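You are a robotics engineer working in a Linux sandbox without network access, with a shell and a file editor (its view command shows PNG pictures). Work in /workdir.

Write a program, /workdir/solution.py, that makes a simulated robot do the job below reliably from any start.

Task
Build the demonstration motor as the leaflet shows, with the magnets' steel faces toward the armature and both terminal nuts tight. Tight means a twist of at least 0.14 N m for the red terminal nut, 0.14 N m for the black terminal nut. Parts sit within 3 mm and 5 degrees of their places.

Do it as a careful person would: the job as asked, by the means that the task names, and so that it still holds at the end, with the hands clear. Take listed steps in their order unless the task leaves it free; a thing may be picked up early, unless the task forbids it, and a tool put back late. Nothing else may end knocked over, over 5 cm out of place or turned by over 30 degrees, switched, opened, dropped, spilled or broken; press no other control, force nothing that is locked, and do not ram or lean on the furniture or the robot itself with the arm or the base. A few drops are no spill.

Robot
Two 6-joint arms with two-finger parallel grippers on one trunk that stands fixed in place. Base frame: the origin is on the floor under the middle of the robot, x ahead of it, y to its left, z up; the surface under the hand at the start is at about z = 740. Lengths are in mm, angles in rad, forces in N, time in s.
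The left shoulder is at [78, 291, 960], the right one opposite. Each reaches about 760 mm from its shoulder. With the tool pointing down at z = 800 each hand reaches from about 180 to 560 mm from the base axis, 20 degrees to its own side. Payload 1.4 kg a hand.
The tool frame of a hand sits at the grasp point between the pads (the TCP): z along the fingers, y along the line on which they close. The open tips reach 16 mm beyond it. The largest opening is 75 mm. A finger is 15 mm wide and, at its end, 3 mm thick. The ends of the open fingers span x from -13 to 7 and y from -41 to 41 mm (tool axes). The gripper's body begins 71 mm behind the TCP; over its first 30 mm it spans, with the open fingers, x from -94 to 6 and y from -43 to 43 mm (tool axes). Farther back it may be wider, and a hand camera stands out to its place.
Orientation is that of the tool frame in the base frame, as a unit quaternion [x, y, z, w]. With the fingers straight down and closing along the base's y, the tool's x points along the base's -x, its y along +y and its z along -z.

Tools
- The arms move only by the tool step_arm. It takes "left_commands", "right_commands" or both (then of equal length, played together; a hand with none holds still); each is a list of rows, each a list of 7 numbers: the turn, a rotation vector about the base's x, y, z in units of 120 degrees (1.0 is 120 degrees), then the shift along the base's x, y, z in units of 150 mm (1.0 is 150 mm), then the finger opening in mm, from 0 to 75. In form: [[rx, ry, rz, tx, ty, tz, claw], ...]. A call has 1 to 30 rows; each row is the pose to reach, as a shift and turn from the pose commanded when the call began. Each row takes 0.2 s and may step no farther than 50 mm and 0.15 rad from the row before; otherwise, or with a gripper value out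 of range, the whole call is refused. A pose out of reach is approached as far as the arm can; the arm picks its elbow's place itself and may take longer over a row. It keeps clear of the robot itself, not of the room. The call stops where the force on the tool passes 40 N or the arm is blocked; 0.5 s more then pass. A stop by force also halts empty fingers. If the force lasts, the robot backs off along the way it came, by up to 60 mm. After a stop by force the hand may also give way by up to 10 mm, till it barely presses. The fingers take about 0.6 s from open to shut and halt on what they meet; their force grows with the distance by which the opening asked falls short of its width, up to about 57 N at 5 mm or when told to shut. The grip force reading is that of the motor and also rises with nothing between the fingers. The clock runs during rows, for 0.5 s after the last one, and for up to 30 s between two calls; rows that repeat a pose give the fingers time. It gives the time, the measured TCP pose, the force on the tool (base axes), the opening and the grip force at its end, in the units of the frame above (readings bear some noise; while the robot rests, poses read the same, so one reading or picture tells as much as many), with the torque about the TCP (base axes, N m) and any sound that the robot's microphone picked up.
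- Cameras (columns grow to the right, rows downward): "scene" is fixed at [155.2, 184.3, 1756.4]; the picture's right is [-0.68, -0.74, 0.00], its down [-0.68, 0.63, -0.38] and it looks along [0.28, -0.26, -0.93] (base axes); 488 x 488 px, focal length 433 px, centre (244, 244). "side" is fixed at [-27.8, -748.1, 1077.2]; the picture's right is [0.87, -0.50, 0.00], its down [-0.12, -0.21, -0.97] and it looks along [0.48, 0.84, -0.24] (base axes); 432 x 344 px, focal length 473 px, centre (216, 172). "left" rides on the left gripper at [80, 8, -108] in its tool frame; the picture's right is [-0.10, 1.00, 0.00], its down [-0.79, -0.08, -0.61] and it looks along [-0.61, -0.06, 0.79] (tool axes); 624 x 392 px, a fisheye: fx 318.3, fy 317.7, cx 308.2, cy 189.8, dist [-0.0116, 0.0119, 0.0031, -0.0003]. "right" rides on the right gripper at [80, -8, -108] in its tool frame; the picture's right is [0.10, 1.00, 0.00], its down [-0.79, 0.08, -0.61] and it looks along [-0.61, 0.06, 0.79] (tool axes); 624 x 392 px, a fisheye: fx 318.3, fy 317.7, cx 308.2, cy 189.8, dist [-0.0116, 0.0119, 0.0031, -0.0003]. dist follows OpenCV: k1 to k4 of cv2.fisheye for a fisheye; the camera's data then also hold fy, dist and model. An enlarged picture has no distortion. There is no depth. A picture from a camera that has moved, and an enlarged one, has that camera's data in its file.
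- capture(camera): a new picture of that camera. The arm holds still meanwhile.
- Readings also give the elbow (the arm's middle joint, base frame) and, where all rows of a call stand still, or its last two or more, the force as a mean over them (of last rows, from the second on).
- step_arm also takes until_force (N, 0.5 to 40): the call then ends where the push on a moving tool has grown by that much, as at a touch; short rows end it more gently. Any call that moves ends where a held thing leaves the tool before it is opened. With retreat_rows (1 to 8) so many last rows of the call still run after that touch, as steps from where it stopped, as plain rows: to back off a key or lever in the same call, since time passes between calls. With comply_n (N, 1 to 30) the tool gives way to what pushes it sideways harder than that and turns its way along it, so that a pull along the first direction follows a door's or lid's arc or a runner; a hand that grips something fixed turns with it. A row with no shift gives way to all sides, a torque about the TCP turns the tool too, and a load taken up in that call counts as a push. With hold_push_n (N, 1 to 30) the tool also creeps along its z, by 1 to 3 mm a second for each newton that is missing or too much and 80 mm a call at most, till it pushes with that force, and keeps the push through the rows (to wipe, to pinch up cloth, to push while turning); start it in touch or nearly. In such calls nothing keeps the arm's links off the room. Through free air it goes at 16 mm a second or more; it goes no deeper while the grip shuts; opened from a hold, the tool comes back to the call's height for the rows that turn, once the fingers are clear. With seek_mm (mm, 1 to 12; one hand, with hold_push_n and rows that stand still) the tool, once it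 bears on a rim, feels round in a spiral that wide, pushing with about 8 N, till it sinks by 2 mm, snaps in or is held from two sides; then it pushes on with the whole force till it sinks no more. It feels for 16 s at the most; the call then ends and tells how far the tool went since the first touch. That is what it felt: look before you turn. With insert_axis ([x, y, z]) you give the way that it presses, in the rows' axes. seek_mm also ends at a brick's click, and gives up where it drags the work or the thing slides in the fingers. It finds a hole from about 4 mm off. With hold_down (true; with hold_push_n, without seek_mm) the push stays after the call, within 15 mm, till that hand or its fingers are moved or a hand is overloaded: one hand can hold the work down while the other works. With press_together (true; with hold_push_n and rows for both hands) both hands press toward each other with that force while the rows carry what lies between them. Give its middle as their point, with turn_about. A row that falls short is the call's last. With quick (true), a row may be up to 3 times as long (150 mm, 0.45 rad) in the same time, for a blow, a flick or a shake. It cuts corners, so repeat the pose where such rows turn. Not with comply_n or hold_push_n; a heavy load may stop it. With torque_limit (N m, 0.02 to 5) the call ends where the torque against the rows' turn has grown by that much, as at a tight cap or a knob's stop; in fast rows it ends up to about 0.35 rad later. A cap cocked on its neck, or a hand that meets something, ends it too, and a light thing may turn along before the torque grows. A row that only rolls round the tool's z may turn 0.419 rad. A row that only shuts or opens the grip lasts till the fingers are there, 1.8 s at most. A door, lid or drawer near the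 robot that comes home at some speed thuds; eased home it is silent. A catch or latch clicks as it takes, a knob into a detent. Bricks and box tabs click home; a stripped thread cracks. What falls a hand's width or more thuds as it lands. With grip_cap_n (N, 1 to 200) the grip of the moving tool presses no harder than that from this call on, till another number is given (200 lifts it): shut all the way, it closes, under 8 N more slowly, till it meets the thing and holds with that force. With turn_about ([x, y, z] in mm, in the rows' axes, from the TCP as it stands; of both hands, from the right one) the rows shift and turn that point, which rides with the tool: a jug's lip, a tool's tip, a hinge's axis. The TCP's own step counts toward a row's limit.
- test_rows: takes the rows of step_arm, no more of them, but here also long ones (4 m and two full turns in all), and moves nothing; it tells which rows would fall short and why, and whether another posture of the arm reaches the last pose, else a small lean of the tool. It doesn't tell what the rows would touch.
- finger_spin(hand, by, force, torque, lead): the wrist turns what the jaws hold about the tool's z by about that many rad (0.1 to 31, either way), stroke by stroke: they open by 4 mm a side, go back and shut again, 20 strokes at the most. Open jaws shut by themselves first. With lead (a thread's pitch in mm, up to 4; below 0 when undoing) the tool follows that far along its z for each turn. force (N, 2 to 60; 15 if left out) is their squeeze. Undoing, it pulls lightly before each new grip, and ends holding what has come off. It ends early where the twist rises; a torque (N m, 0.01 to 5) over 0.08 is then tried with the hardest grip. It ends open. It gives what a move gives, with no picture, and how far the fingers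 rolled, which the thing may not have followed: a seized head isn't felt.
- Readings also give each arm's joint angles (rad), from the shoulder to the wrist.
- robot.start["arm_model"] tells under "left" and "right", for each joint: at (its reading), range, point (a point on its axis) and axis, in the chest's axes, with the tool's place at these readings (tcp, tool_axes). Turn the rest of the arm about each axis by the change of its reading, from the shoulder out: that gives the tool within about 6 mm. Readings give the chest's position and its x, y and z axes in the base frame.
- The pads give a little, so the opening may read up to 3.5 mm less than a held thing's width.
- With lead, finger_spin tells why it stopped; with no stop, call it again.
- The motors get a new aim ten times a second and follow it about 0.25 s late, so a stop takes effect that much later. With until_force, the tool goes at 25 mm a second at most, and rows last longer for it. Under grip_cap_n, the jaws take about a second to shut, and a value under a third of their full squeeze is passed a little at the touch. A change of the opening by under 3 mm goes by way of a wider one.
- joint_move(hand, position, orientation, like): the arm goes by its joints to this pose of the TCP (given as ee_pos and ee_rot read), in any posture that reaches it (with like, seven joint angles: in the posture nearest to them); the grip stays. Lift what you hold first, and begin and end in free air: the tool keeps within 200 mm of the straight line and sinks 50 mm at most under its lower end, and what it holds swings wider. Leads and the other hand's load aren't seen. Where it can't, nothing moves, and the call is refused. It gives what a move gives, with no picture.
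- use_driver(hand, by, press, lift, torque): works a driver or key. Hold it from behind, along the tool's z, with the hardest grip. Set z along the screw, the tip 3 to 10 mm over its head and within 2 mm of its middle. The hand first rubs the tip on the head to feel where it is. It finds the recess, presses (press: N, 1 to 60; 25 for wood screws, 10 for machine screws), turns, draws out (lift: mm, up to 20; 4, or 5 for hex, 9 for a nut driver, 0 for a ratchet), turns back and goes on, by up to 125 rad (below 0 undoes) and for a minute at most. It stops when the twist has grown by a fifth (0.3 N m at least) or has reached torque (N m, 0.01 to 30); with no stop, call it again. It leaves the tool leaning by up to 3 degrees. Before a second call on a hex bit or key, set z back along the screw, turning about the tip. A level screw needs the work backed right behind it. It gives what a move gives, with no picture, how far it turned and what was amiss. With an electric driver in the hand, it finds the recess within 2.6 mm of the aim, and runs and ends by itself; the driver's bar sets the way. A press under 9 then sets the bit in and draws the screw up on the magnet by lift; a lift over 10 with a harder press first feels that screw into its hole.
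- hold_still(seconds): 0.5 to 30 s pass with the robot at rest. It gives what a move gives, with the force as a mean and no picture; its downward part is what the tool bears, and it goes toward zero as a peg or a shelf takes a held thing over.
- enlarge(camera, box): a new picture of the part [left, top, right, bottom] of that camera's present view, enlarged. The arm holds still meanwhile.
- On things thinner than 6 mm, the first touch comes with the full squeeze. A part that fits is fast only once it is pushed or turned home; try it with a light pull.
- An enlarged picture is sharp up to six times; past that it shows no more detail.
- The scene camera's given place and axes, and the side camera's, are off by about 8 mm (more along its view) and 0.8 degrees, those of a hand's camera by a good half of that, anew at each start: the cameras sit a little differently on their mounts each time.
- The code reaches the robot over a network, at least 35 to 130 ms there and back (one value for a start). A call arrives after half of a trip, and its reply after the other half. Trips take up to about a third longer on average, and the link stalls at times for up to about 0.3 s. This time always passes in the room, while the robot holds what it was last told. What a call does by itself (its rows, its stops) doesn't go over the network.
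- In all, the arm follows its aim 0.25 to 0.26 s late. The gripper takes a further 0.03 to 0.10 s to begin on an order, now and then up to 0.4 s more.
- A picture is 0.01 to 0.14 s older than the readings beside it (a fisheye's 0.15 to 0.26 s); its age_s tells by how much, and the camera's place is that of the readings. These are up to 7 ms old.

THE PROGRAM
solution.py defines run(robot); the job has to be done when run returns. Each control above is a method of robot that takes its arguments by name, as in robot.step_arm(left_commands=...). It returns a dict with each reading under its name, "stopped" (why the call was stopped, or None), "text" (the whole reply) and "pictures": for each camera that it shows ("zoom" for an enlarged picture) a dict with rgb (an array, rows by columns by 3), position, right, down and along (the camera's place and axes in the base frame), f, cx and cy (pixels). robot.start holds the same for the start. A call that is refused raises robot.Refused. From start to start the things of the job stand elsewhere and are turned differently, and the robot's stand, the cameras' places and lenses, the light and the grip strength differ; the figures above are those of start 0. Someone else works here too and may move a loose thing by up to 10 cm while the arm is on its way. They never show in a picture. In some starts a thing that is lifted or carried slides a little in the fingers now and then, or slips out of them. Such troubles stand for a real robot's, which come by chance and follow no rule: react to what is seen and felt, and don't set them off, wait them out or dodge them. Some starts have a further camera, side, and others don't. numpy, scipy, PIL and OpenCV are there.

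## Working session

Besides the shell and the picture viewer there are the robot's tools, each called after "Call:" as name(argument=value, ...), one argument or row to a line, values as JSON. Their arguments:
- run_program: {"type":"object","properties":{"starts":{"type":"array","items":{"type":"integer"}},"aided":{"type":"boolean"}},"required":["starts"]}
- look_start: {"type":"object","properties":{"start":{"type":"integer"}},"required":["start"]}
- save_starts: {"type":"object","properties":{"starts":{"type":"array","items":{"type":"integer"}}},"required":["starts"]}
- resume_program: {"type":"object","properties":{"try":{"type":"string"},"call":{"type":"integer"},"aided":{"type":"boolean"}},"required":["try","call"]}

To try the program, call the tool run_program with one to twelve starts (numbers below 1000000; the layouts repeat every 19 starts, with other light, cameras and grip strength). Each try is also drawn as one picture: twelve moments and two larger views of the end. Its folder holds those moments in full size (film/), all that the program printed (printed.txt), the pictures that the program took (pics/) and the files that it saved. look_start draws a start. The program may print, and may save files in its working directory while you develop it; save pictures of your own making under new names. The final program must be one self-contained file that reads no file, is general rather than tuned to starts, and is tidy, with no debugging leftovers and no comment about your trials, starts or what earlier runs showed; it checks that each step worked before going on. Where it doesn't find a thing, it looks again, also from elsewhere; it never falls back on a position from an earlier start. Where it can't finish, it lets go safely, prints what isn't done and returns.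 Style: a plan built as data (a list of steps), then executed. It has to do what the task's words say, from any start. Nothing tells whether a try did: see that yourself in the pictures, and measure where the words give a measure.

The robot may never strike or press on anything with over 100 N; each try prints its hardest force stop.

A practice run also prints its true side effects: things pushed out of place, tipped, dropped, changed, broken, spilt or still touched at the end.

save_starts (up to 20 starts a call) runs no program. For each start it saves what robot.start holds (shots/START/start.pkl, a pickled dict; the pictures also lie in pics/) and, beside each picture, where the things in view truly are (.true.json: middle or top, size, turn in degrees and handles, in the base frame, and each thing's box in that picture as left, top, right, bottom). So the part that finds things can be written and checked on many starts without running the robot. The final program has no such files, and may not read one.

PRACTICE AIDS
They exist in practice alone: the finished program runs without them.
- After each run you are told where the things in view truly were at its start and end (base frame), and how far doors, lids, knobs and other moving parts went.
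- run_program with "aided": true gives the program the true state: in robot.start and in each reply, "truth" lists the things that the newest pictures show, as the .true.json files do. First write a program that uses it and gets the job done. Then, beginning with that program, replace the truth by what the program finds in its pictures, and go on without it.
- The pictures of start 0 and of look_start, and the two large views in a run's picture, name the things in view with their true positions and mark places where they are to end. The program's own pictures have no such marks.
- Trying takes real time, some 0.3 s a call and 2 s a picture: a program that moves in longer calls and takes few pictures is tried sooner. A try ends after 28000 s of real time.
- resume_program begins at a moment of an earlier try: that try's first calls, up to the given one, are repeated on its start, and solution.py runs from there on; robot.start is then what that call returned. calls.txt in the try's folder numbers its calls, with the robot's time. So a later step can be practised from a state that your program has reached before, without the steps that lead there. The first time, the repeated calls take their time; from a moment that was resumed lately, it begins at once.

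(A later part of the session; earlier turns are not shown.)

```bash
cd /workdir; cat src/f_plan.py src/i_run.py src/c_parts.py
```

```text
# ----------------------------------------------------------------------------
# Choosing grips, and where the base should stand
# ----------------------------------------------------------------------------

HOVER = 45.0
PLAY_TO_TAKE, PLAY_TO_LEAVE, PLAY_TO_SPIN, PLAY_TO_PINCH = 16.0, 9.0, 11.0, 12.0
NEVER = 1e3
RELAY = 2.5
UNSTEADY = {POST: 3.0, ARMATURE: 6.0}


def reach_cost(hand, tools):
    """What it costs an arm to work at these true poses, and just above them; more where it has failed."""
    room = np.minimum(hand.arm.room(tools)[1], hand.arm.room(lifted(tools, HOVER))[1])
    lean = np.arccos(np.clip(-tools[..., 2, 2], -1, 1))
    cost = np.where(room < 0.05, NEVER, np.maximum(0, (0.25 - room) / 0.13) ** 2 + 1.5 * lean ** 2)
    for T in hand.failures:
        cost = cost + 3 * np.exp(-(((tools - T)[..., :3, :] / (0.7, 0.7, 0.7, 80)) ** 2).sum((-2, -1)))
    return cost


def crowding_cost(relief, tools, widths, play):
    """What it costs to have the gripper, that much wider open than the widths, at these poses."""
    cost = np.full(tools.shape[:-2], NEVER)
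    steep = tools[..., 2, 2] < -0.45
    for width in np.unique(widths):
        chosen = steep & (widths == width)
        points = apply(tools[chosen], gripper(width, min(width + play, 75)))
        tight, snug, roomy = (relief.clearance(points, margin) for margin in (1, 4, 8))
        cost[chosen] = np.where(tight < 1, NEVER, 1.0 * (snug < 1) + 0.4 * (roomy < 1) + 0.3 * (tight < 2))
    return cost


def blindness_cost(relief, tools, seat):
    """What it costs if something stands between the hand's camera and the seat (a pose) that it is to fill."""
    point = np.r_[seat[:2, 3], max(seat[2, 3], TABLE + DECK) + 4]
    sight = unit(tools[..., :3, 3] + tools[..., :3, :3] @ CAMERA - point)
    return 2.0 * (relief.clearance(point + sight[..., None, :] * np.arange(14, 90, 5)[:, None], 1) < 0)


def grip_costs(hands, kind, T, relief, play):
    """The cost of each hand, grip and twin for a part at T."""
    tools = T @ kind.tools
    reach = np.array([reach_cost(hand, tools) for hand in hands])
    useful = (reach < NEVER).any(0)
    crowding = np.full(useful.shape, NEVER)
    widths = np.broadcast_to(kind.widths[:, None], useful.shape)
    crowding[useful] = crowding_cost(relief, tools[useful], widths[useful], play)
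    return reach + crowding + kind.costs[:, None] / 2


def free_spots(relief, count=7):
    """Open places on the table, well apart, beginning with those that both arms reach best."""
    grid = np.array([(x, y, TABLE) for x in range(280, 520, 15) for y in range(-450, 451, 15)], float)
    near = np.hypot(grid[:, 0] - 340, 0.6 * grid[:, 1])
    near += 120 * (relief.under(grid, 70) > TABLE) + 1e4 * (relief.under(grid, 45) > TABLE)
    spots = []
    for _ in range(count):
        if near.min() < 1e4:
            spots.append(grid[near.argmin(), :2])
            near += 1e4 * (np.linalg.norm(grid[:, :2] - spots[-1], axis=1) < 110)
    return spots


def resting_places(kind, relief, rests, yaws):
    """Poses on open places of the table in which a part touches nothing else."""
    places = np.array([flat(x, y, yaw) @ rest for x, y in free_spots(relief) for rest in rests for yaw in yaws])
    return places[(relief.under(apply(places, kind.shape.p[::7]), 10) <= TABLE).all(1)]


class Move:
    """One pick and place: the hand, its pose on the part, the grip's width and where the part goes."""

    def __init__(self, hand, grip, width, target=None, final=False, cost=0.0):
        self.hand, self.grip, self.width, self.target, self.final, self.cost = hand, grip, width, target, final, cost


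def easiest_move(hands, kind, T, relief):
    """The easiest way to pick a part up; None if there is none."""
    take = grip_costs(hands, kind, T, relief, PLAY_TO_TAKE)
    h, g, i = np.unravel_index(take.argmin(), take.shape)
    return Move(hands[h], kind.tools[g, i], kind.widths[g]) if take.min() < NEVER else None


def next_move(hands, kind, T, goal, relief):
    """The first move of the cheapest way to the goal, if need be by way of the table; None if there is none."""
    take = grip_costs(hands, kind, T, relief, PLAY_TO_TAKE)
    leave = grip_costs(hands, kind, goal, relief, PLAY_TO_LEAVE)[None] + blindness_cost(relief, goal @ kind.tools, goal)
    targets, onward = [goal], np.zeros(1)
    fee = RELAY + UNSTEADY.get(kind, 0.0)
    if (take.min(2) + leave[0].min(2)).min() > fee + take.min() + leave.min():
        yaws = np.radians(np.arange(0, 360, 30))
        relays = list(resting_places(kind, relief, kind.rests[:1], yaws[:1] if kind in NUTS else yaws))
        if T[2, 2] < 0.9 and len(kind.rests) > 1:
            relays += list(resting_places(kind, relief, kind.rests[1:], yaws[::2]))
        targets += relays
        leave = np.array([leave[0]] + [grip_costs(hands, kind, R, relief, PLAY_TO_TAKE) for R in relays])
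        fees = fee + np.array([2.0 * (R[2, 2] < 0.9) for R in relays])
        onward = np.r_[0, np.full(len(relays), NEVER)]
        for _ in range(3):
            best = (leave.min(3) + onward[:, None, None]).min(0)
            onward[1:] = fees + (leave[1:].min(3) + best).min((1, 2))
    total = take.min(2) + leave.min(3) + onward[:, None, None]
    if total.min() >= NEVER:
        return None
    n, h, g = np.unravel_index(total.argmin(), total.shape)
    i, j = take[h, g].argmin(), leave[n, h, g].argmin()
    target = targets[n] @ kind.twins[j] @ inv(kind.twins[i])
    return Move(hands[h], kind.tools[g, i], kind.widths[g], target, n == 0, total.min())


ARC_STEP = 2 * np.pi / len(RED_NUT.twins)
ARC_LENGTHS = (6, 5, 4, 3)


def spin_poses(seat):
    """Upright tool poses all round a nut, in the base's frame, with the fingertips just above the brush holder."""
    return lifted(seat.place, -5.5) @ seat.kind.tools[0]


def arc_costs(hands, stands, seat, relief, base):
    """For each hand, stand of the base, length and first pose: the cost of turning the nut through that arc."""
    tools = spin_poses(seat)
    widths = np.full(len(tools), seat.kind.widths[0])
    crowding = crowding_cost(relief, lifted(base @ tools, 2), widths, PLAY_TO_SPIN)
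    each = np.array([reach_cost(hand, stands[:, None] @ tools) for hand in hands]) + crowding
    return np.stack([np.max([np.roll(each, -k, 2) for k in range(n + 1)], 0) + 0.2 * (6 - n) ** 2
                     for n in ARC_LENGTHS], 2)


def building_costs(bench, seats, stands):
    """What the whole job would cost with the base at each of these stands."""
    here, total = flat(450, 0, 0), np.zeros(len(stands))
    built, left = [(BASE.shape, here)], list(bench.loose)
    for seat in seats:
        kind, relief = seat.kind, Relief(built)
        widths = np.broadcast_to(kind.widths[:, None], kind.tools.shape[:2])
        tools = here @ seat.place @ kind.tools
        crowding = crowding_cost(relief, tools, widths, PLAY_TO_LEAVE) + blindness_cost(relief, tools, here @ seat.place)
        ways, twins = np.nonzero(crowding < NEVER)
        tools = stands[:, None] @ (seat.place @ kind.tools[ways, twins])
        leave = np.array([reach_cost(hand, tools) for hand in bench.hands]) + crowding[ways, twins] + kind.costs[ways] / 2
        cost = leave.min((0, 2)) + RELAY + UNSTEADY.get(kind, 0.0)
        for thing in [thing for thing in left if thing.kind is kind][:1]:
            left.remove(thing)
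            take = grip_costs(bench.hands, kind, thing.T, bench.relief(thing), PLAY_TO_TAKE).min(2)
            cost = np.minimum(cost, (leave + (take - take.min())[:, None, ways]).min((0, 2)))
        total += cost
        if kind in NUTS:
            total += 2 * arc_costs(bench.hands, stands, seat, relief, here).min((0, 2, 3))
        built.append((kind.shape, here @ seat.place))
    return total


def drag_path(start, end, count=25):
    shift, twist = (end - start)[:2, 3], wrap(yaw_of(end) - yaw_of(start))
    return np.array([flat(*(start[:2, 3] + s * shift), yaw_of(start) + s * twist) for s in np.linspace(0, 1, count)])


def in_the_way(path, shape, T):
    """Whether a shape is too near to the base as that slides along a path."""
    points = apply(inv(path), apply(T, shape.p[::3]))[..., :2]
    distance = np.linalg.norm(np.maximum(np.abs(points) - BASE_HALF, 0), axis=-1).min(1)
    return distance.min() < min(14, distance[0] - 1.5) or distance[-1] < min(26, distance[0])


def best_drag(bench, seats):
    """A worthwhile slide of the base: the move, and the loose parts in its way. None if it stands well."""
    base = bench.base
    stands = np.array([base] + [flat(x, y, yaw_of(base) + twist) for x in range(340, 500, 30)
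                                for y in range(-180, 181, 30) for twist in np.radians(range(-100, 101, 20))])
    building = building_costs(bench, seats, stands)
    costs = building + 2.0 + np.linalg.norm((stands - base)[:, :2, 3], axis=1) / 150
    costs += np.abs(wrap(np.array([yaw_of(T) for T in stands]) - yaw_of(base))) / 1.5
    bounds, relief, best, least = Relief([], bench.ground), bench.relief(BASE), None, building[0]
    for k in np.argsort(costs):
        if costs[k] >= min(least, NEVER):
            break
        path = drag_path(base, stands[k])
        if (bounds.under(apply(path, BASE.shape.corners), 6) > TABLE).any() or any(
                in_the_way(path, shape, T) for shape, T in bench.fixtures):
            continue
        blocking = [thing for thing in bench.loose if in_the_way(path, thing.kind.shape, thing.T)]
        tools = path[::3, None] @ BASE.tools[:, 0]
        crowding = crowding_cost(relief, tools, np.broadcast_to(BASE.widths, tools.shape[:2]), PLAY_TO_PINCH)
        reach = np.array([(reach_cost(hand, tools) + crowding).max(0) + BASE.costs for hand in bench.hands])
        cost = costs[k] + reach.min() + RELAY * len(blocking)
        if cost < min(least, NEVER):
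            h, g = np.unravel_index(reach.argmin(), reach.shape)
            least, best = cost, (Move(bench.hands[h], BASE.tools[g, 0], BASE.widths[g], stands[k]), blocking)
    return best


# ----------------------------------------------------------------------------
# The plan, as the leaflet has it
# ----------------------------------------------------------------------------

UPRIGHT = [(0, 0)]
CORNERS = [(7, 5), (-7, -5), (-7, 5), (7, -5)]
STUD_POST = Seat(POST, flat(64, 0, 0, DECK - 12), 12, UPRIGHT + CORNERS)
FAR_POST = Seat(POST, flat(-64, 0, 0, DECK - 12), 12, UPRIGHT + CORNERS)
BEARINGS = Seat(ARMATURE, flat(0, 0, 0, DECK + 33.8), 10.5, UPRIGHT)
SOUTH = Seat(BLUE_MAGNET, flat(-22, 32, np.pi, DECK - 8), 8, [(5, 7), (-5, 7)])
NORTH = Seat(RED_MAGNET, flat(-22, -32, 0, DECK - 8), 8, [(5, -7), (-5, -7)])
MINUS_BRUSH = Seat(HOLDER, flat(34, 31.85, np.pi, DECK - 3), 22.5, [(0, 10), (7, 7), (-7, 7)], (34, 46))
PLUS_BRUSH = Seat(HOLDER, flat(34, -31.85, 0, DECK - 3), 22.5, [(0, -10), (7, -7), (-7, -7)], (34, -46))
MINUS = Seat(BLACK_NUT, flat(34, 46, 0, DECK + 15), 4.5, ring(12, 8), (34, 46))
PLUS = Seat(RED_NUT, flat(34, -46, 0, DECK + 15), 4.5, ring(12, 8), (34, -46))
SEATS = [STUD_POST, FAR_POST, BEARINGS, SOUTH, NORTH, MINUS_BRUSH, PLUS_BRUSH, MINUS, PLUS]

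PLAN = [
    ('find the kit and calibrate the arms', Job.calibrate, ()),
    ('set the base within reach', Job.place_base, (SEATS,)),
    ('stand a post in the slot by the studs', Job.fit, (STUD_POST,)),
    ('stand a post in the other slot', Job.fit, (FAR_POST,)),
    ('lay the armature in the posts', Job.fit, (BEARINGS,)),
    ('stand the blue magnet at S', Job.fit, (SOUTH,)),
    ('stand the red magnet at N', Job.fit, (NORTH,)),
    ('put a brush holder on the minus stud', Job.fit, (MINUS_BRUSH,)),
    ('put a brush holder on the plus stud', Job.fit, (PLUS_BRUSH,)),
    ('screw the black nut tight on the minus stud', Job.tighten, (MINUS,)),
    ('screw the red nut tight on the plus stud', Job.tighten, (PLUS,)),
    ('take the hands clear', Job.employ, ()),
]
ATTEMPTS = 6


def perform(job, name, action, arguments, refusal):
    """Does one step; after any trouble it clears the hands, looks round and tries again."""
    seat = next((argument for argument in arguments if isinstance(argument, Seat)), None)
    for attempt in range(ATTEMPTS):
        try:
            if attempt:
                job.clear_hands()
                job.look_round(seat)
            action(job, *arguments)
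            return True
        except (Trouble, refusal) as trouble:
            print(f'{name}: {trouble}')
    return False


def run(robot):
    job = Job(robot)
    for number, (name, action, arguments) in enumerate(PLAN):
        if not perform(job, name, action, arguments, robot.Refused):
            perform(job, 'let go', Job.clear_hands, (), robot.Refused)
            print('Not done:', '; '.join(step[0] for step in PLAN[number:]))
            return
    print('The motor is built and both nuts are tight.')


# ----------------------------------------------------------------------------
# The kit and the gripper, in mm
# ----------------------------------------------------------------------------

DECK = 22.0
BASE_HALF = (95, 70)


def base_shape():
    s = Shape(0.1).prism(rounded(*BASE_HALF, 6), 2, DECK, 'wood')
    for k, magnet, terminal in ((1, 'blue', 'black'), (-1, 'red', 'red')):
        s.mark(oblong(k * 64 - 4.3, k * 64 + 4.3, -9.3, 9.3), DECK, 'hole')
        s.mark(oblong(-40.4, -3.6, k * 32 - 8.4, k * 32 + 8.4), DECK, 'hole')
        s.mark(oblong(25.25, 42.75, k * 31.85 - 23.8, k * 31.85 + 23.8), DECK)
        s.mark(ring(9, 32, -22, k * 55), DECK, magnet).mark(ring(9, 32, 62, k * 55), DECK, terminal)
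        s.prism(ring(2.4, 16, 34, k * 46), DECK, DECK + 19.5, 'brass')
    return s.finish()


def post_shape():
    s = Shape().box(-3.95, 3.95, -13, 13, 12, 43.3, 'brass').box(-3.95, 3.95, -9, 9, 0, 12, 'brass')
    horn = np.array([[2.85, 43.3], [13, 43.3], [13, 54], [4.85, 54], [2.85, 51]])
    for k in (1, -1):
        s.prism(horn * [k, 1], -3.95, 3.95, 'brass', ALONG_X)
    return s.finish()


def armature_shape():
    s = Shape()
    for x0, x1, r0, r1, paint in ((-78, 78, 2.5, 2.5, 'steel'), (-37, -7, 20, 20, 'iron'),
                                  (-45, -37, 12.5, 18.5, 'copper'), (-7, 1, 18.5, 12.5, 'copper'),
                                  (1, 23, 5, 5, 'brown'), (23, 45, 8, 8, 'copper'),
                                  (55, 59, 5.3, 5.3, 'brass'), (-59, -55, 5.3, 5.3, 'brass')):
        s.prism(ring(r0, 24), x0, x1, paint, ALONG_X, ring(r1, 24))
    return s.finish()


def magnet_shape(paint):
    s = Shape().box(-17.8, 17.8, -8, 6.2, 9, 59.8, paint).box(-17.8, 17.8, -8, 8, 0, 9, paint)
    return s.box(-17.8, 17.8, 6.2, 7.9, 9, 59.8, 'steel').finish()


def holder_shape():
    s = Shape().prism(rounded(8, 23, 2), 0, 13, 'brown').mark(ring(2.86, 24, 0, -14.1), 13, 'hole')
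    return s.box(-5.5, 5.5, 22, 23, 13, 44, 'copper').box(-5.5, 5.5, 5, 22, 13, 13.7, 'copper').finish()


def nut_shape(paint):
    s = Shape().prism(ring(9.8), 4, 14, paint).prism(ring(6.6), 0, 4, paint)
    return s.mark(ring(2.87, 24), 14, 'hole').mark(ring(2.87, 24), 0, 'hole', -1.0).finish()


def rack_shape():
    """The piece of the rack round one post."""
    return Shape().box(-30, 30, -22.5, 22.5, 0, 16, 'dark').finish()


def plate_shape():
    s = Shape().box(-45, 45, -20, 20, 0, 3, 'dark')
    return s.prism(ring(2.2, 12, -21), 3, 12, 'dark').prism(ring(2.2, 12, 21), 3, 12, 'dark').finish()


def cradle_shape():
    s = Shape().prism(rounded(80, 30, 2), 0, 3, 'dark')
    for x in (-64, 64):
        s.box(x - 4, x + 4, -13, 13, 3, 31.5, 'dark')
        s.box(x - 4, x + 4, -13, -2.85, 31.5, 42, 'dark').box(x - 4, x + 4, 2.85, 13, 31.5, 42, 'dark')
    return s.finish()


# Sections of a finger: z, how far back it reaches in x, and how thick it is.
FINGER = np.array([(16, -1, 2.7), (13, -5, 3.4), (8, -11.5, 4.2), (0, -20.5, 5.7), (-12, -31, 7.9),
                   (-21, -39, 11.8), (-31, -47.5, 16), (-40, -60.5, 19.8), (-51, -92, 24)])


def finger_shape(side):
    levels = [np.array([(back, 0, z), (6.2, 0, z), (6.2, side * thick, z), (back, side * 0.6 * thick, z)])
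              for z, back, thick in FINGER]
    s = Shape()
    for low, high in zip(levels, levels[1:]):
        s.solid(low, high, 'dark', 'none')
    return s.box(-95, 8, *sorted((0, side * 24)), -75, -51, 'dark', 'none').finish()


CAMERA = np.array([80.0, 0.0, -108.0])
FINGERS = {side: finger_shape(side) for side in (1, -1)}
PALM = Shape().box(-95, 8, -46, 46, -100, -60, 'dark', 'none').finish()


def gripper_points():
    """Points all over the gripper, and how each shifts with half the grip's width and half the opening."""
    points, inner = [], []
    for z in (16, 13, 9, 4, -2, -8, -15, -23, -32, -41, -51):
        back, thick = (np.interp(-z, -FINGER[:, 0], FINGER[:, k]) for k in (1, 2))
        for x in np.linspace(back, 6.2, int((6.2 - back) / (5 + 0.15 * (16 - z))) + 2):
            for side in (1, -1):
                points += [(x, 0, z), (x, side * thick, z)]
                inner += [(side, 0), (0, side)]
    body = [(x, y, -60) for x in np.linspace(-95, 8, 7) for y in np.linspace(-46, 46, 7)]
    body += [(x, y, z) for x in (-97, 10) for y in (-50, 0, 50) for z in (-85, -110)]
    body += [(x, y, z) for x in (65, 81, 97) for y in (-22, 0, 22) for z in (-103, -135)]
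    body += [(x, y, z) for x, y in ring(40, 8, -44) for z in (-140, -175, -210)]
    return np.array(points + body, float), np.array(inner + [(0, 0)] * len(body), float)


GRIPPER, GRIPPER_SHIFT = gripper_points()


def gripper(width, opening):
    """Points on all that the fingers sweep from that opening to that width."""
    return GRIPPER + np.outer(GRIPPER_SHIFT @ [width / 2, opening / 2], [0, 1, 0])


def grips(point, yaws, width, cost=0.0, leans=range(-180, 180, 15), pad=(-1, 0, 10)):
    """Tool poses, in a part's frame, that put a point of the pads on a point of the part."""
    rots = [tool_rot(np.radians(yaw), np.radians(lean)) for yaw in yaws for lean in leans]
    return [(pose(point - rot @ pad, rot), width, cost) for rot in rots]


def tipped(x_deg, y_deg):
    return pose(rot=turn((0, np.radians(y_deg), 0)) @ turn((np.radians(x_deg), 0, 0)))


class Kind:
    """A sort of thing: its shape, its telling paint, ways to grip it, turns that change nothing, ways it can lie."""

    def __init__(self, name, shape, paint, ways=(), twins=(np.eye(4),), rests=((0, 0),), perch=None):
        self.name, self.shape, self.paint, self.twins = name, shape, paint, np.array(twins)
        self.tools = np.array([self.twins @ G for G, _, _ in ways])
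        self.widths = np.array([width for _, width, _ in ways], float)
        self.costs = np.array([cost for _, _, cost in ways])
        self.rests = [lifted(T, -apply(T, shape.corners)[:, 2].min()) for T in (tipped(*r) for r in rests)]
        self.fixture, self.perch = (None, []) if perch is None else (perch[0], [pose((0, 0, perch[1]))])


def turns_about(axis, count):
    return [pose(rot=turn(np.array(axis) * 2 * np.pi * k / count)) for k in range(count)]


def magnet_kind(paint):
    ways = grips((0, 0, 42), (90, -90), 35.6) + grips((0, 0, 42), (0, 180), 16, 0.2)
    for y in (-4, 4):
        ways += grips((0, y, 44), (90, -90), 35.6, 0.6)
    return Kind(f'{paint} magnet', magnet_shape(paint), paint, ways,
                rests=((0, 0), (90, 0), (-90, 0), (0, 90), (0, -90)))


def nut_kind(paint):
    ways = grips((0, 0, 9.5), (0,), 19.6, leans=(0,), pad=(0, 0, 10))
    for z, cost in ((9.5, 0.1), (12.0, 0.5)):
        ways += grips((0, 0, z), (0,), 19.6, cost, [a for a in range(-175, 180, 10) if abs(a) > 10])
    return Kind(f'{paint} nut', nut_shape(paint), paint, ways, turns_about((0, 0, 1), 24),
                ((0, 0), (90, 0), (180, 0)))


def holder_kind():
    ways = grips((0, 0, 11), (0, 180), 46, 0.5)
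    for y in (-12, -3, 6):
        ways += grips((0, y, 11), (90, -90), 16, 0.02 * abs(y + 3))
        ways += grips((0, y, 13.5), (90, -90), 16, 0.7, range(-45, 50, 15))
    for x in (-3, 3):
        ways += grips((x, 0, 8), (0, 180), 46, 1.0)
    return Kind('brush holder', holder_shape(), 'brown', ways,
                rests=((0, 0), (0, 90), (0, -90), (-90, 0), (-214.6, 0)))


def post_kind():
    ways = grips((0, 0, 33), (90,), 7.9) + grips((0, 0, 33), (0,), 26, 0.3)
    for x in (-6, 6):
        ways += grips((x, 0, 33), (0,), 26, 1.0)
    return Kind('post', post_shape(), 'brass', ways, turns_about((0, 0, 1), 2), ((0, 0), (0, 90), (90, 0)),
                (rack_shape(), 4.0))


def base_kind():
    """The base is pinched between its two magnet pockets, or between one of them and its edge."""
    ways = []
    for x, y, width, cost in ((-18, 0, 47.2, 0.0), (-22, 55.2, 29.6, 0.4), (-22, -55.2, 29.6, 0.4)):
        ways += grips((x, y, DECK + 0.5), (0, 180), width, cost, range(-15, 35, 15))
    return Kind('base', base_shape(), 'wood', ways)


BASE = base_kind()
ARMATURE = Kind('armature', armature_shape(), 'copper',
                grips((-18, 0, -3), (0, 180), 40, leans=range(-45, 50, 15)), turns_about((1, 0, 0), 36),
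                perch=(cradle_shape(), 34.0))
POST, HOLDER = post_kind(), holder_kind()
MAGNETS = RED_MAGNET, BLUE_MAGNET = magnet_kind('red'), magnet_kind('blue')
NUTS = RED_NUT, BLACK_NUT = nut_kind('red'), nut_kind('black')
PLATE = Kind('plate', plate_shape(), 'dark', twins=turns_about((0, 0, 1), 2))
```

```bash
cd /workdir; cat src/b_shape.py src/d_relief.py
```

```text
# ----------------------------------------------------------------------------
# Shapes: unions of convex solids, with the edges that a camera can see on them
# ----------------------------------------------------------------------------

CREASE, CONTOUR, DRAWN = range(3)
ALONG_X = np.array([[0.0, 0, 1], [1, 0, 0], [0, 1, 0]])
ALONG_Y = np.array([[0.0, 1, 0], [0, 0, 1], [1, 0, 0]])


def ring(radius, count=32, x=0.0, y=0.0):
    a = np.arange(count) * 2 * np.pi / count
    return np.c_[x + radius * np.cos(a), y + radius * np.sin(a)]


def oblong(x0, x1, y0, y1):
    return np.array([[x0, y0], [x1, y0], [x1, y1], [x0, y1]], float)


def rounded(half_x, half_y, radius):
    a = np.linspace(0, np.pi / 2, 5)
    return np.vstack([np.c_[sx * (half_x - radius) + radius * np.cos(a + k * np.pi / 2),
                            sy * (half_y - radius) + radius * np.sin(a + k * np.pi / 2)]
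                      for k, (sx, sy) in enumerate(((1, 1), (-1, 1), (-1, -1), (1, -1)))])


class Shape:
    """slop is how far, in mm, the true edges may be from the model's."""

    def __init__(self, slop=0.22):
        self.slop = slop
        self.solids, self.faces, self.lines, self.marks = [], [], [], []

    def solid(self, low, high, paint, edges='all'):
        """A convex solid between two outlines with matching corners; edges: 'all', 'contour' or 'none'."""
        n = len(low)
        middle = (low.mean(0) + high.mean(0)) / 2
        polygons = [np.array([low[i], low[(i + 1) % n], high[(i + 1) % n], high[i]]) for i in range(n)]
        polygons += [low, high]
        normals = []
        for polygon in polygons:
            normal = unit(np.cross(polygon, np.roll(polygon, -1, 0)).sum(0))
            normals.append(normal * np.sign(normal @ (polygon.mean(0) - middle)))
            self.faces.append((polygon, normals[-1], paint))
        corners = np.vstack([low, high])
        normals = np.array(normals)
        self.solids.append((normals, (corners @ normals.T).max(0), corners, paint))
        for i in range(n if edges != 'none' else 0):
            j = (i + 1) % n
            smooth = edges == 'contour' or normals[i] @ normals[j] > 0.88
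            self.lines.append((low[j], high[j], normals[i], normals[j], CONTOUR if smooth else CREASE))
            if edges == 'all':
                self.lines += [(low[i], low[j], normals[i], normals[n], CREASE),
                               (high[i], high[j], normals[i], normals[n + 1], CREASE)]
        return self

    def prism(self, outline, z0, z1, paint, axes=np.eye(3), top=None, edges='all'):
        top = outline if top is None else top
        return self.solid(np.c_[outline, np.full(len(outline), z0)] @ axes.T,
                          np.c_[top, np.full(len(top), z1)] @ axes.T, paint, edges)

    def box(self, x0, x1, y0, y1, z0, z1, paint, edges='all'):
        return self.prism(oblong(x0, x1, y0, y1), z0, z1, paint, edges=edges)

    def mark(self, outline, z, paint=None, facing=1.0):
        """An outline drawn on a level face: a label, or the rim of a hole."""
        points = np.c_[outline, np.full(len(outline), z)]
        self.lines += [(a, b, UP * facing, UP * facing, DRAWN) for a, b in zip(points, np.roll(points, -1, 0))]
        if paint:
            self.marks.append((points, UP * facing, paint))
        return self

    def paint_at(self, points):
        """For each point the index of the paint of the solid it lies in, or -1."""
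        found = np.full(points.shape[:-1], -1)
        paints = [solid[3] for solid in self.solids]
        for normals, offsets, _, paint in self.solids:
            found[(points @ normals.T < offsets).all(-1)] = paints.index(paint)
        return found

    def finish(self):
        """Strews points along the edges, leaving out those hidden in or flush with a neighbour."""
        rows = []
        for a, b, n1, n2, kind in self.lines:
            length = np.linalg.norm(b - a)
            count = max(1, int(length / 1.2))
            for s in (np.arange(count) + 0.5) / count:
                if count < 4 or 0.9 < s * length < length - 0.9:
                    rows.append(np.r_[a + s * (b - a), (b - a) / length, n1, n2, kind])
        rows = np.array(rows).reshape(-1, 13)
        p, t, n1, n2, kind = rows[:, :3], rows[:, 3:6], rows[:, 6:9], rows[:, 9:12], rows[:, 12]
        angles = (np.arange(8) + 0.5) * np.pi / 4
        around = n1[:, None] * np.cos(angles)[:, None] + np.cross(t, n1)[:, None] * np.sin(angles)[:, None]
        paints = self.paint_at(p[:, None] + 0.1 * around)
        filled = (paints >= 0).sum(1)
        one_paint = ((paints < 0) | (paints == paints.max(1, keepdims=True))).all(1)
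        flush = (filled == 4) & one_paint & ((n1 * n2).sum(1) < 0.3)
        keep = (kind == DRAWN) | ((filled < 7) & ~flush)
        self.p, self.t, self.n1, self.n2, self.smooth = (v[keep] for v in (p, t, n1, n2, kind == CONTOUR))
        self.corners = np.vstack([solid[2] for solid in self.solids])
        self.middle = (self.corners.min(0) + self.corners.max(0)) / 2
        self.radius = np.linalg.norm(self.corners - self.middle, axis=1).max()
        self.skin = self.strew_skin()
        return self

    def strew_skin(self, count=260):
        """For each paint: points on the open surface, their normals, and the area that each stands for."""
        rng, skin = np.random.default_rng(0), {}
        faces = self.faces + self.marks
        for paint in sorted({face[2] for face in faces}):
            pieces = [(P[0], P[i], P[i + 1], n) for P, n, own in faces if own == paint for i in range(1, len(P) - 1)]
            a, b, c, n = (np.array(v) for v in zip(*pieces))
            area = np.cumsum(np.linalg.norm(np.cross(b - a, c - a), axis=1) / 2)
            k = np.searchsorted(area, (np.arange(count) + 0.5) / count * area[-1])
            s, t = np.sort(rng.random((count, 2)), axis=1).T[..., None]
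            points = s * a[k] + (t - s) * b[k] + (1 - t) * c[k]
            bare = self.paint_at(points + 0.1 * n[k]) < 0
            for P, _, own in self.marks:
                if own != paint:
                    bare &= ((points < P.min(0) - 0.01) | (points > P.max(0) + 0.01)).any(1)
            skin[paint] = points[bare], n[k][bare], area[-1] / count
        return skin

    def hides(self, eye, points, grow=0.0):
        """Which of the points this shape hides from the eye (both in the shape's own axes)."""
        hidden = np.zeros(len(points), bool)
        rays = points - eye
        for normals, offsets, _, _ in self.solids:
            room = offsets + grow - normals @ eye
            rate = rays @ normals.T
            reach = room / np.where(np.abs(rate) < 1e-9, 1e-9, rate)
            enter = np.where(rate <= -1e-9, reach, 0).max(1)
            leave = np.where(rate > -1e-9, reach, 1).min(1)
            hidden |= enter < np.minimum(leave, 1)
        return hidden

    def distance(self, points):
        """A lower bound of the distance from the points to the shape."""
        return np.min([(points @ normals.T - offsets).max(-1) for normals, offsets, _, _ in self.solids], 0)


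# ----------------------------------------------------------------------------
# Pictures, and fitting a shape's edges to them
# ----------------------------------------------------------------------------

# How each paint can look: middles and widths in log red / green, log blue / green and log brightness,
# all counted from the table's green. Tops, sides and glare differ, and bare metal mirrors its surroundings.
GREEN = np.array([-0.18, -0.29, 0.0])
PAINTS = {
    'table': [(0, 0, -0.1, .035, .035, .35)],
    'paper': [(.27, .1, .35, .08, .1, .3)],
    'wood': [(.52, -.16, 0, .06, .06, .3), (.44, -.22, -.55, .08, .08, .3)],
    'hole': [(.52, -.15, -.7, .12, .18, .35), (.6, .05, -1.8, .6, .15, .5)],
    'red': [(1.1, .05, -.7, .22, .09, .4), (.65, .12, .15, .2, .06, .3), (.8, -.05, -.9, .2, .05, .35)],
    'blue': [(-.1, .65, -.6, .15, .2, .4), (.15, .45, .2, .08, .12, .35)],
    'black': [(.25, .15, -.7, .05, .05, .3), (.03, -.02, -1.25, .08, .08, .3), (.3, 0, -1.3, .12, .12, .4)],
    'dark': [(.24, .17, -.55, .06, .06, .35), (.05, 0, -1.1, .08, .08, .3)],
    'brown': [(.64, .03, -.7, .09, .05, .3), (.52, -.08, -1.25, .16, .07, .3), (.85, 0, -.9, .1, .1, .3)],
    'copper': [(.61, -.45, 0, .08, .12, .35), (.82, -.5, -.8, .15, .25, .4), (.3, -.4, -.65, .1, .18, .25)],
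    'brass': [(.43, -.5, .3, .06, .15, .35), (.4, -.55, -.65, .13, .25, .35), (.3, -.15, -.9, .06, .12, .25),
              (.68, -1.1, -.6, .1, .2, .3)],
    'steel': [(.03, 0, -.4, .06, .05, .17), (.24, .17, .1, .06, .06, .5), (.48, -.15, -.45, .1, .1, .3)],
    'iron': [(.21, .17, -.35, .06, .05, .35)],
}


class Picture:
    """An enlarged (undistorted) picture; self.T is where its camera is thought to be."""

    def __init__(self, data):
        self.rgb = np.asarray(data['rgb'])
        self.f, self.centre = data['f'], np.array([data['cx'], data['cy']]) - 0.5
        axes = np.array([data['right'], data['down'], data['along']], float).T
        self.told = pose(data['position'], Rotation.from_matrix(axes).as_matrix())
        self.T = self.told
        self.size = np.array(self.rgb.shape[1::-1])
        self.soft = cv2.GaussianBlur(self.rgb.astype(np.float32), (0, 0), 0.7)
        self.tints, self.likeness = None, {}

    def balanced(self):
        """The picture's tints, with the camera's cast and exposure taken out by the table and the wood."""
        r, g, b = np.moveaxis(np.log(self.soft + 8), -1, 0)
        tints = np.stack([r - g, b - g, g], -1) - GREEN.astype(np.float32)
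        some = tints[::4, ::4].reshape(-1, 3)
        misses = np.vstack([some - PAINTS[paint][0][:3] for paint in ('table', 'wood')])
        misses = misses[np.abs(misses[:, :2]).max(1) < 0.11]
        cast = np.percentile(misses, (50, 50, 60), axis=0).diagonal() if len(misses) > 50 else (0, 0, g.mean())
        return tints - np.float32(cast)

    def like(self, paint):
        """For each pixel, from 0 to 1, how much it looks like this paint."""
        if self.tints is None:
            self.tints = self.balanced()
        if paint not in self.likeness:
            far = np.min([cv2.transform(((self.tints - look[:3]) / look[3:]) ** 2, np.ones((1, 3)))
                          for look in np.float32(PAINTS[paint])], 0)
            self.likeness[paint] = 1 / (1 + (far / 7) ** 3)
        return self.likeness[paint]

    def at(self, image, uv):
        i, j = (np.clip(uv[..., k] + 0.5, 0, self.size[k] - 1).astype(int) for k in (0, 1))
        return image[j, i]

    def project(self, points):
        return points[..., :2] / np.maximum(points[..., 2:], 1.0) * self.f + self.centre

    def pixel(self, points):
        return self.project(apply(inv(self.T), points))

    def shows(self, uv, margin=0):
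        return ((uv >= margin) & (uv <= self.size - 1 - margin)).all(-1)

    def on_level(self, uv, z):
        rays = np.c_[(np.atleast_2d(uv) - self.centre) / self.f, np.ones(len(np.atleast_2d(uv)))] @ self.T[:3, :3].T
        return self.T[:3, 3] + rays * ((z - self.T[2, 3]) / np.minimum(rays[:, 2], -1e-3))[:, None]


def seen_edges(picture, shape, T, others=(), most=260):
    """The shape's edge points in view at pose T: indices, pixels, normals, and how a nudge moves them."""
    C = inv(picture.T) @ T
    eye = inv(C)[:3, 3]
    sight = unit(eye - shape.p)
    f1, f2 = (sight * shape.n1).sum(1), (sight * shape.n2).sum(1)
    keep = np.where(shape.smooth, f1 * f2 <= 0, np.maximum(f1, f2) > 0.03)
    ahead = apply(C, shape.p)
    keep &= (ahead[:, 2] > 20) & picture.shows(picture.project(ahead), 4)
    keep &= np.abs((sight * shape.t).sum(1)) < 0.97
    index = np.flatnonzero(keep)
    index = index[~shape.hides(eye, shape.p[index] + 0.05 * sight[index], -0.04)]
    for other, place, grow in others:
        relative = inv(place) @ T
        index = index[~other.hides(apply(relative, eye), apply(relative, shape.p[index] + 0.3 * sight[index]), grow)]
    if len(index) > most:
        index = index[np.linspace(0, len(index) - 1, most).astype(int)]
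    P = ahead[index]
    uv = picture.project(P)
    along = unit(picture.project(apply(C, shape.p[index] + 0.1 * shape.t[index])) - uv)
    normal = np.c_[-along[:, 1], along[:, 0]]
    slope = np.c_[normal, -(normal * P[:, :2]).sum(1) / P[:, 2]] * (picture.f / P[:, 2:]) @ C[:3, :3]
    return index, uv, normal, np.c_[slope, np.cross(shape.p[index], slope)]


def edge_strength(picture, uv, normal, reach, blur):
    """How strong an edge is met along each normal, at whole pixels from -reach to reach."""
    steps = np.arange(-reach - 1, reach + 2)
    along = np.c_[normal[:, 1], -normal[:, 0]]
    profile = 0
    for side in (-2.0, -1.0, 0.0, 1.0, 2.0):
        at = (uv + side * along)[:, None] + steps[:, None] * normal[:, None]
        profile = profile + cv2.remap(picture.soft, at.astype(np.float32), None, cv2.INTER_LINEAR,
                                      borderMode=cv2.BORDER_REPLICATE) / 5
    if blur:
        profile = ndimage.gaussian_filter1d(profile, blur, axis=1, mode='nearest')
    change = np.linalg.norm(profile[:, 2:] - profile[:, :-2], axis=2) * (1 + blur / 2)
    level = ndimage.uniform_filter1d(np.linalg.norm(profile, axis=2), 9, axis=1)[:, 1:-1]
    return change, change / (level + 45)


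def edge_peaks(picture, uv, normal, reach, blur):
    """The three best edges along each normal: their offsets in pixels, and their worth from 0 to 1."""
    change, strength = edge_strength(picture, uv, normal, reach, blur)
    left, mid, right = change[:, :-2], change[:, 1:-1], change[:, 2:]
    worth = strength[:, 1:-1] ** 2 / (strength[:, 1:-1] ** 2 + 0.07 ** 2)
    worth = np.where((mid >= left) & (mid > right), worth, 0)
    offset = np.arange(1 - reach, reach) + 0.5 * (left - right) / np.minimum(left - 2 * mid + right, -1e-6)
    best = np.argsort(-np.where(worth > 0, strength[:, 1:-1], 0), axis=1)[:, :3 if reach < 9 else 6]
    return np.take_along_axis(offset, best, 1), np.take_along_axis(worth, best, 1)


class Fit:
    """A fitted pose T, its covariance, what the pictures alone tell, and the share of edges met."""

    def __init__(self, T, cov, info=None, share=0.0, count=0):
        self.T, self.cov, self.share, self.count, self.worth = T, cov, share, count, 0.0
        self.info = np.zeros((6, 6)) if info is None else info


def spread(shift, twist_deg):
    """A covariance from standard deviations (one or three each) in mm and degrees."""
    return np.diag(np.r_[np.broadcast_to(shift, 3), np.radians(np.broadcast_to(twist_deg, 3))] ** 2)


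def carried(cov, T):
    """A covariance of nudges in one frame, as nudges in the frame that has pose T in it."""
    M = adjoint(inv(T))
    return M @ cov @ M.T


def adjoint(T):
    rot = T[:3, :3]
    return np.block([[rot, np.cross(T[:3, 3], rot.T).T], [np.zeros((3, 3)), rot]])


def blur_of(picture, shape, T):
    """How many pixels an edge may be off although the pose is right."""
    return max(1.0, shape.slop * picture.f / np.linalg.norm(apply(T, shape.middle) - picture.T[:3, 3]))


def search_edges(picture, shape, T, cov, others, rng):
    """The nudge, of those that the covariance allows, which lays most edges on edges in the picture."""
    _, uv, normal, slope = seen_edges(picture, shape, T, others, 170)
    if len(uv) < 12:
        return np.zeros(6)
    root = np.linalg.cholesky(cov + 1e-12 * np.eye(6))
    gain = slope @ root
    width = np.sqrt((gain ** 2).sum(1).mean())
    reach = int(np.clip(3.5 * width, 5, 70))
    offset, worth = edge_peaks(picture, uv, normal, reach, 0.8)
    cells = np.arange(-reach, reach + 1)
    rows = np.arange(len(uv))

    def score(z, sigma):
        table = (worth[:, :, None] * np.exp(-0.5 * ((cells - offset[:, :, None]) / sigma) ** 2)).max(1)
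        moved = np.clip(np.rint(z @ gain.T), -reach, reach).astype(int) + reach
        return table[rows, moved].mean(1) - 0.004 * (z ** 2).sum(1)

    def pull(z, sigma):
        miss = offset - (z @ gain.T)[:, :, None]
        weight = worth * np.exp(-0.5 * (miss / sigma) ** 2)
        best = weight.argmax(2)[..., None]
        miss, weight = np.take_along_axis(miss, best, 2)[..., 0], np.take_along_axis(weight, best, 2)[..., 0]
        weight = weight / (sigma ** 2 * 0.008 * len(uv))
        stiff = (gain.T * weight[:, None, :]) @ gain + np.eye(6)
        return z + np.linalg.solve(stiff, ((weight * miss) @ gain - z)[..., None])[..., 0]

    z = np.vstack([np.zeros(6), rng.normal(size=(2500, 6)) * 1.25])
    blur = blur_of(picture, shape, T)
    sigma = max(1.5 * blur, 0.25 * width)
    z = z[np.argsort(-score(z, sigma))[:60]]
    while True:
        for _ in range(4):
            z = pull(z, sigma)
        if sigma <= blur:
            return root @ z[np.argmax(score(z, blur))]
        sigma = max(blur, sigma * 0.6)


def fit_edges(picture, shape, start, cov, others=(), centre=None):
    """Fits the pose of a shape that is expected at centre with that covariance, beginning at start."""
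    centre = start if centre is None else centre
    rng = np.random.default_rng(0)
    T = start @ nudge(search_edges(picture, shape, start, cov, others, rng))
    T = T @ nudge(search_edges(picture, shape, T, cov * 0.15, others, rng))
    prior, blur = np.linalg.inv(cov + 1e-12 * np.eye(6)), blur_of(picture, shape, T)
    for sigma in blur * np.array([1.6, 1.0, 0.7]):
        _, uv, normal, slope = seen_edges(picture, shape, T, others, 420)
        if len(uv) < 12:
            return Fit(centre, cov)
        offset, worth = edge_peaks(picture, uv, normal, min(8, int(5 * blur)), 0)
        step, off_centre = np.zeros(6), gap(centre, T)
        for _ in range(4):
            miss = offset - (slope @ step)[:, None]
            weight = worth / (1 + (miss / sigma) ** 2) ** 2
            best = weight.argmax(1)[:, None]
            miss, weight = np.take_along_axis(miss, best, 1)[:, 0], np.take_along_axis(weight, best, 1)[:, 0]
            scale = min(1.0, 60 / len(uv)) / (0.5 * blur ** 2) ** 2
            info = scale * (slope.T * weight) @ slope
            step = step + np.linalg.solve(info + prior, scale * (weight * miss) @ slope - prior @ (off_centre + step))
        T = T @ nudge(step)
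    met = (worth * (np.abs(offset - (slope @ step)[:, None]) < 1.3 * blur)).max(1)
    return Fit(T, np.linalg.inv(info + prior), info, float(met.mean()), len(uv))


def paint_match(picture, shape, T, others=()):
    """From 0 to 1, how well the picture's colours are those of the shape at T; small patches count for more."""
    eye, total, weight = apply(inv(T), picture.T[:3, 3]), 0.0, 1e-9
    for paint, (points, normals, area) in shape.skin.items():
        sight = unit(eye - points)
        facing, uv = (sight * normals).sum(1), picture.pixel(apply(T, points))
        index = np.flatnonzero((facing > 0) & picture.shows(uv))
        for other, place, grow in [(shape, T, -0.04), *others]:
            relative = inv(place) @ T
            index = index[~other.hides(apply(relative, eye), apply(relative, (points + 0.3 * sight)[index]), grow)]
        if len(index):
            share = (area * facing[index].sum()) ** 0.4
            total += share * np.average(picture.at(picture.like(paint), uv[index]), weights=facing[index])
            weight += share
    return total / weight


# ----------------------------------------------------------------------------
# A height map of the table, for keeping the gripper clear of things
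# ----------------------------------------------------------------------------

MAP_CORNER, MAP_SIZE = np.array([60, -760]), np.array([860, 1420])
STAND_FRONT, STAND_HEIGHT = 140, 150


class Relief:
    def __init__(self, items, ground=None):
        self.height = np.zeros(MAP_SIZE, np.uint8) if ground is None else ground.copy()
        self.widened = {}
        for shape, T in items:
            for normals, offsets, corners, _ in shape.solids:
                self.stamp(normals @ T[:3, :3].T, offsets + normals @ T[:3, :3].T @ T[:3, 3] + 0.4, apply(T, corners))

    def stamp(self, normals, offsets, corners):
        low = np.clip(corners[:, :2].min(0) - MAP_CORNER - 1, 0, MAP_SIZE).astype(int)
        high = np.clip(corners[:, :2].max(0) - MAP_CORNER + 2, 0, MAP_SIZE).astype(int)
        cells = np.moveaxis(np.mgrid[low[0]:high[0], low[1]:high[1]], 0, -1) + MAP_CORNER
        rise = np.where(np.abs(normals[:, 2]) < 1e-4, 1e-4, normals[:, 2])
        z = (offsets - cells @ normals[:, :2].T) / rise
        top, bottom = z[..., rise > 0].min(-1), z[..., rise < 0].max(-1)
        patch = self.height[low[0]:high[0], low[1]:high[1]]
        np.maximum(patch, np.where(top > bottom, np.clip(top - TABLE, 0, 255), 0).astype(np.uint8), out=patch)

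    def under(self, points, margin):
        """The highest thing within the margin round each point, as a height in the base frame."""
        if margin not in self.widened:
            disc = cv2.getStructuringElement(cv2.MORPH_ELLIPSE, (2 * margin + 1, 2 * margin + 1))
            self.widened[margin] = cv2.dilate(self.height, disc)
        i, j = (np.clip(points[..., k] - MAP_CORNER[k] + 0.5, 0, MAP_SIZE[k] - 1).astype(int) for k in (0, 1))
        return TABLE + self.widened[margin][i, j]

    def clearance(self, points, margin):
        return (points[..., 2] - self.under(points, margin)).min(-1)
```

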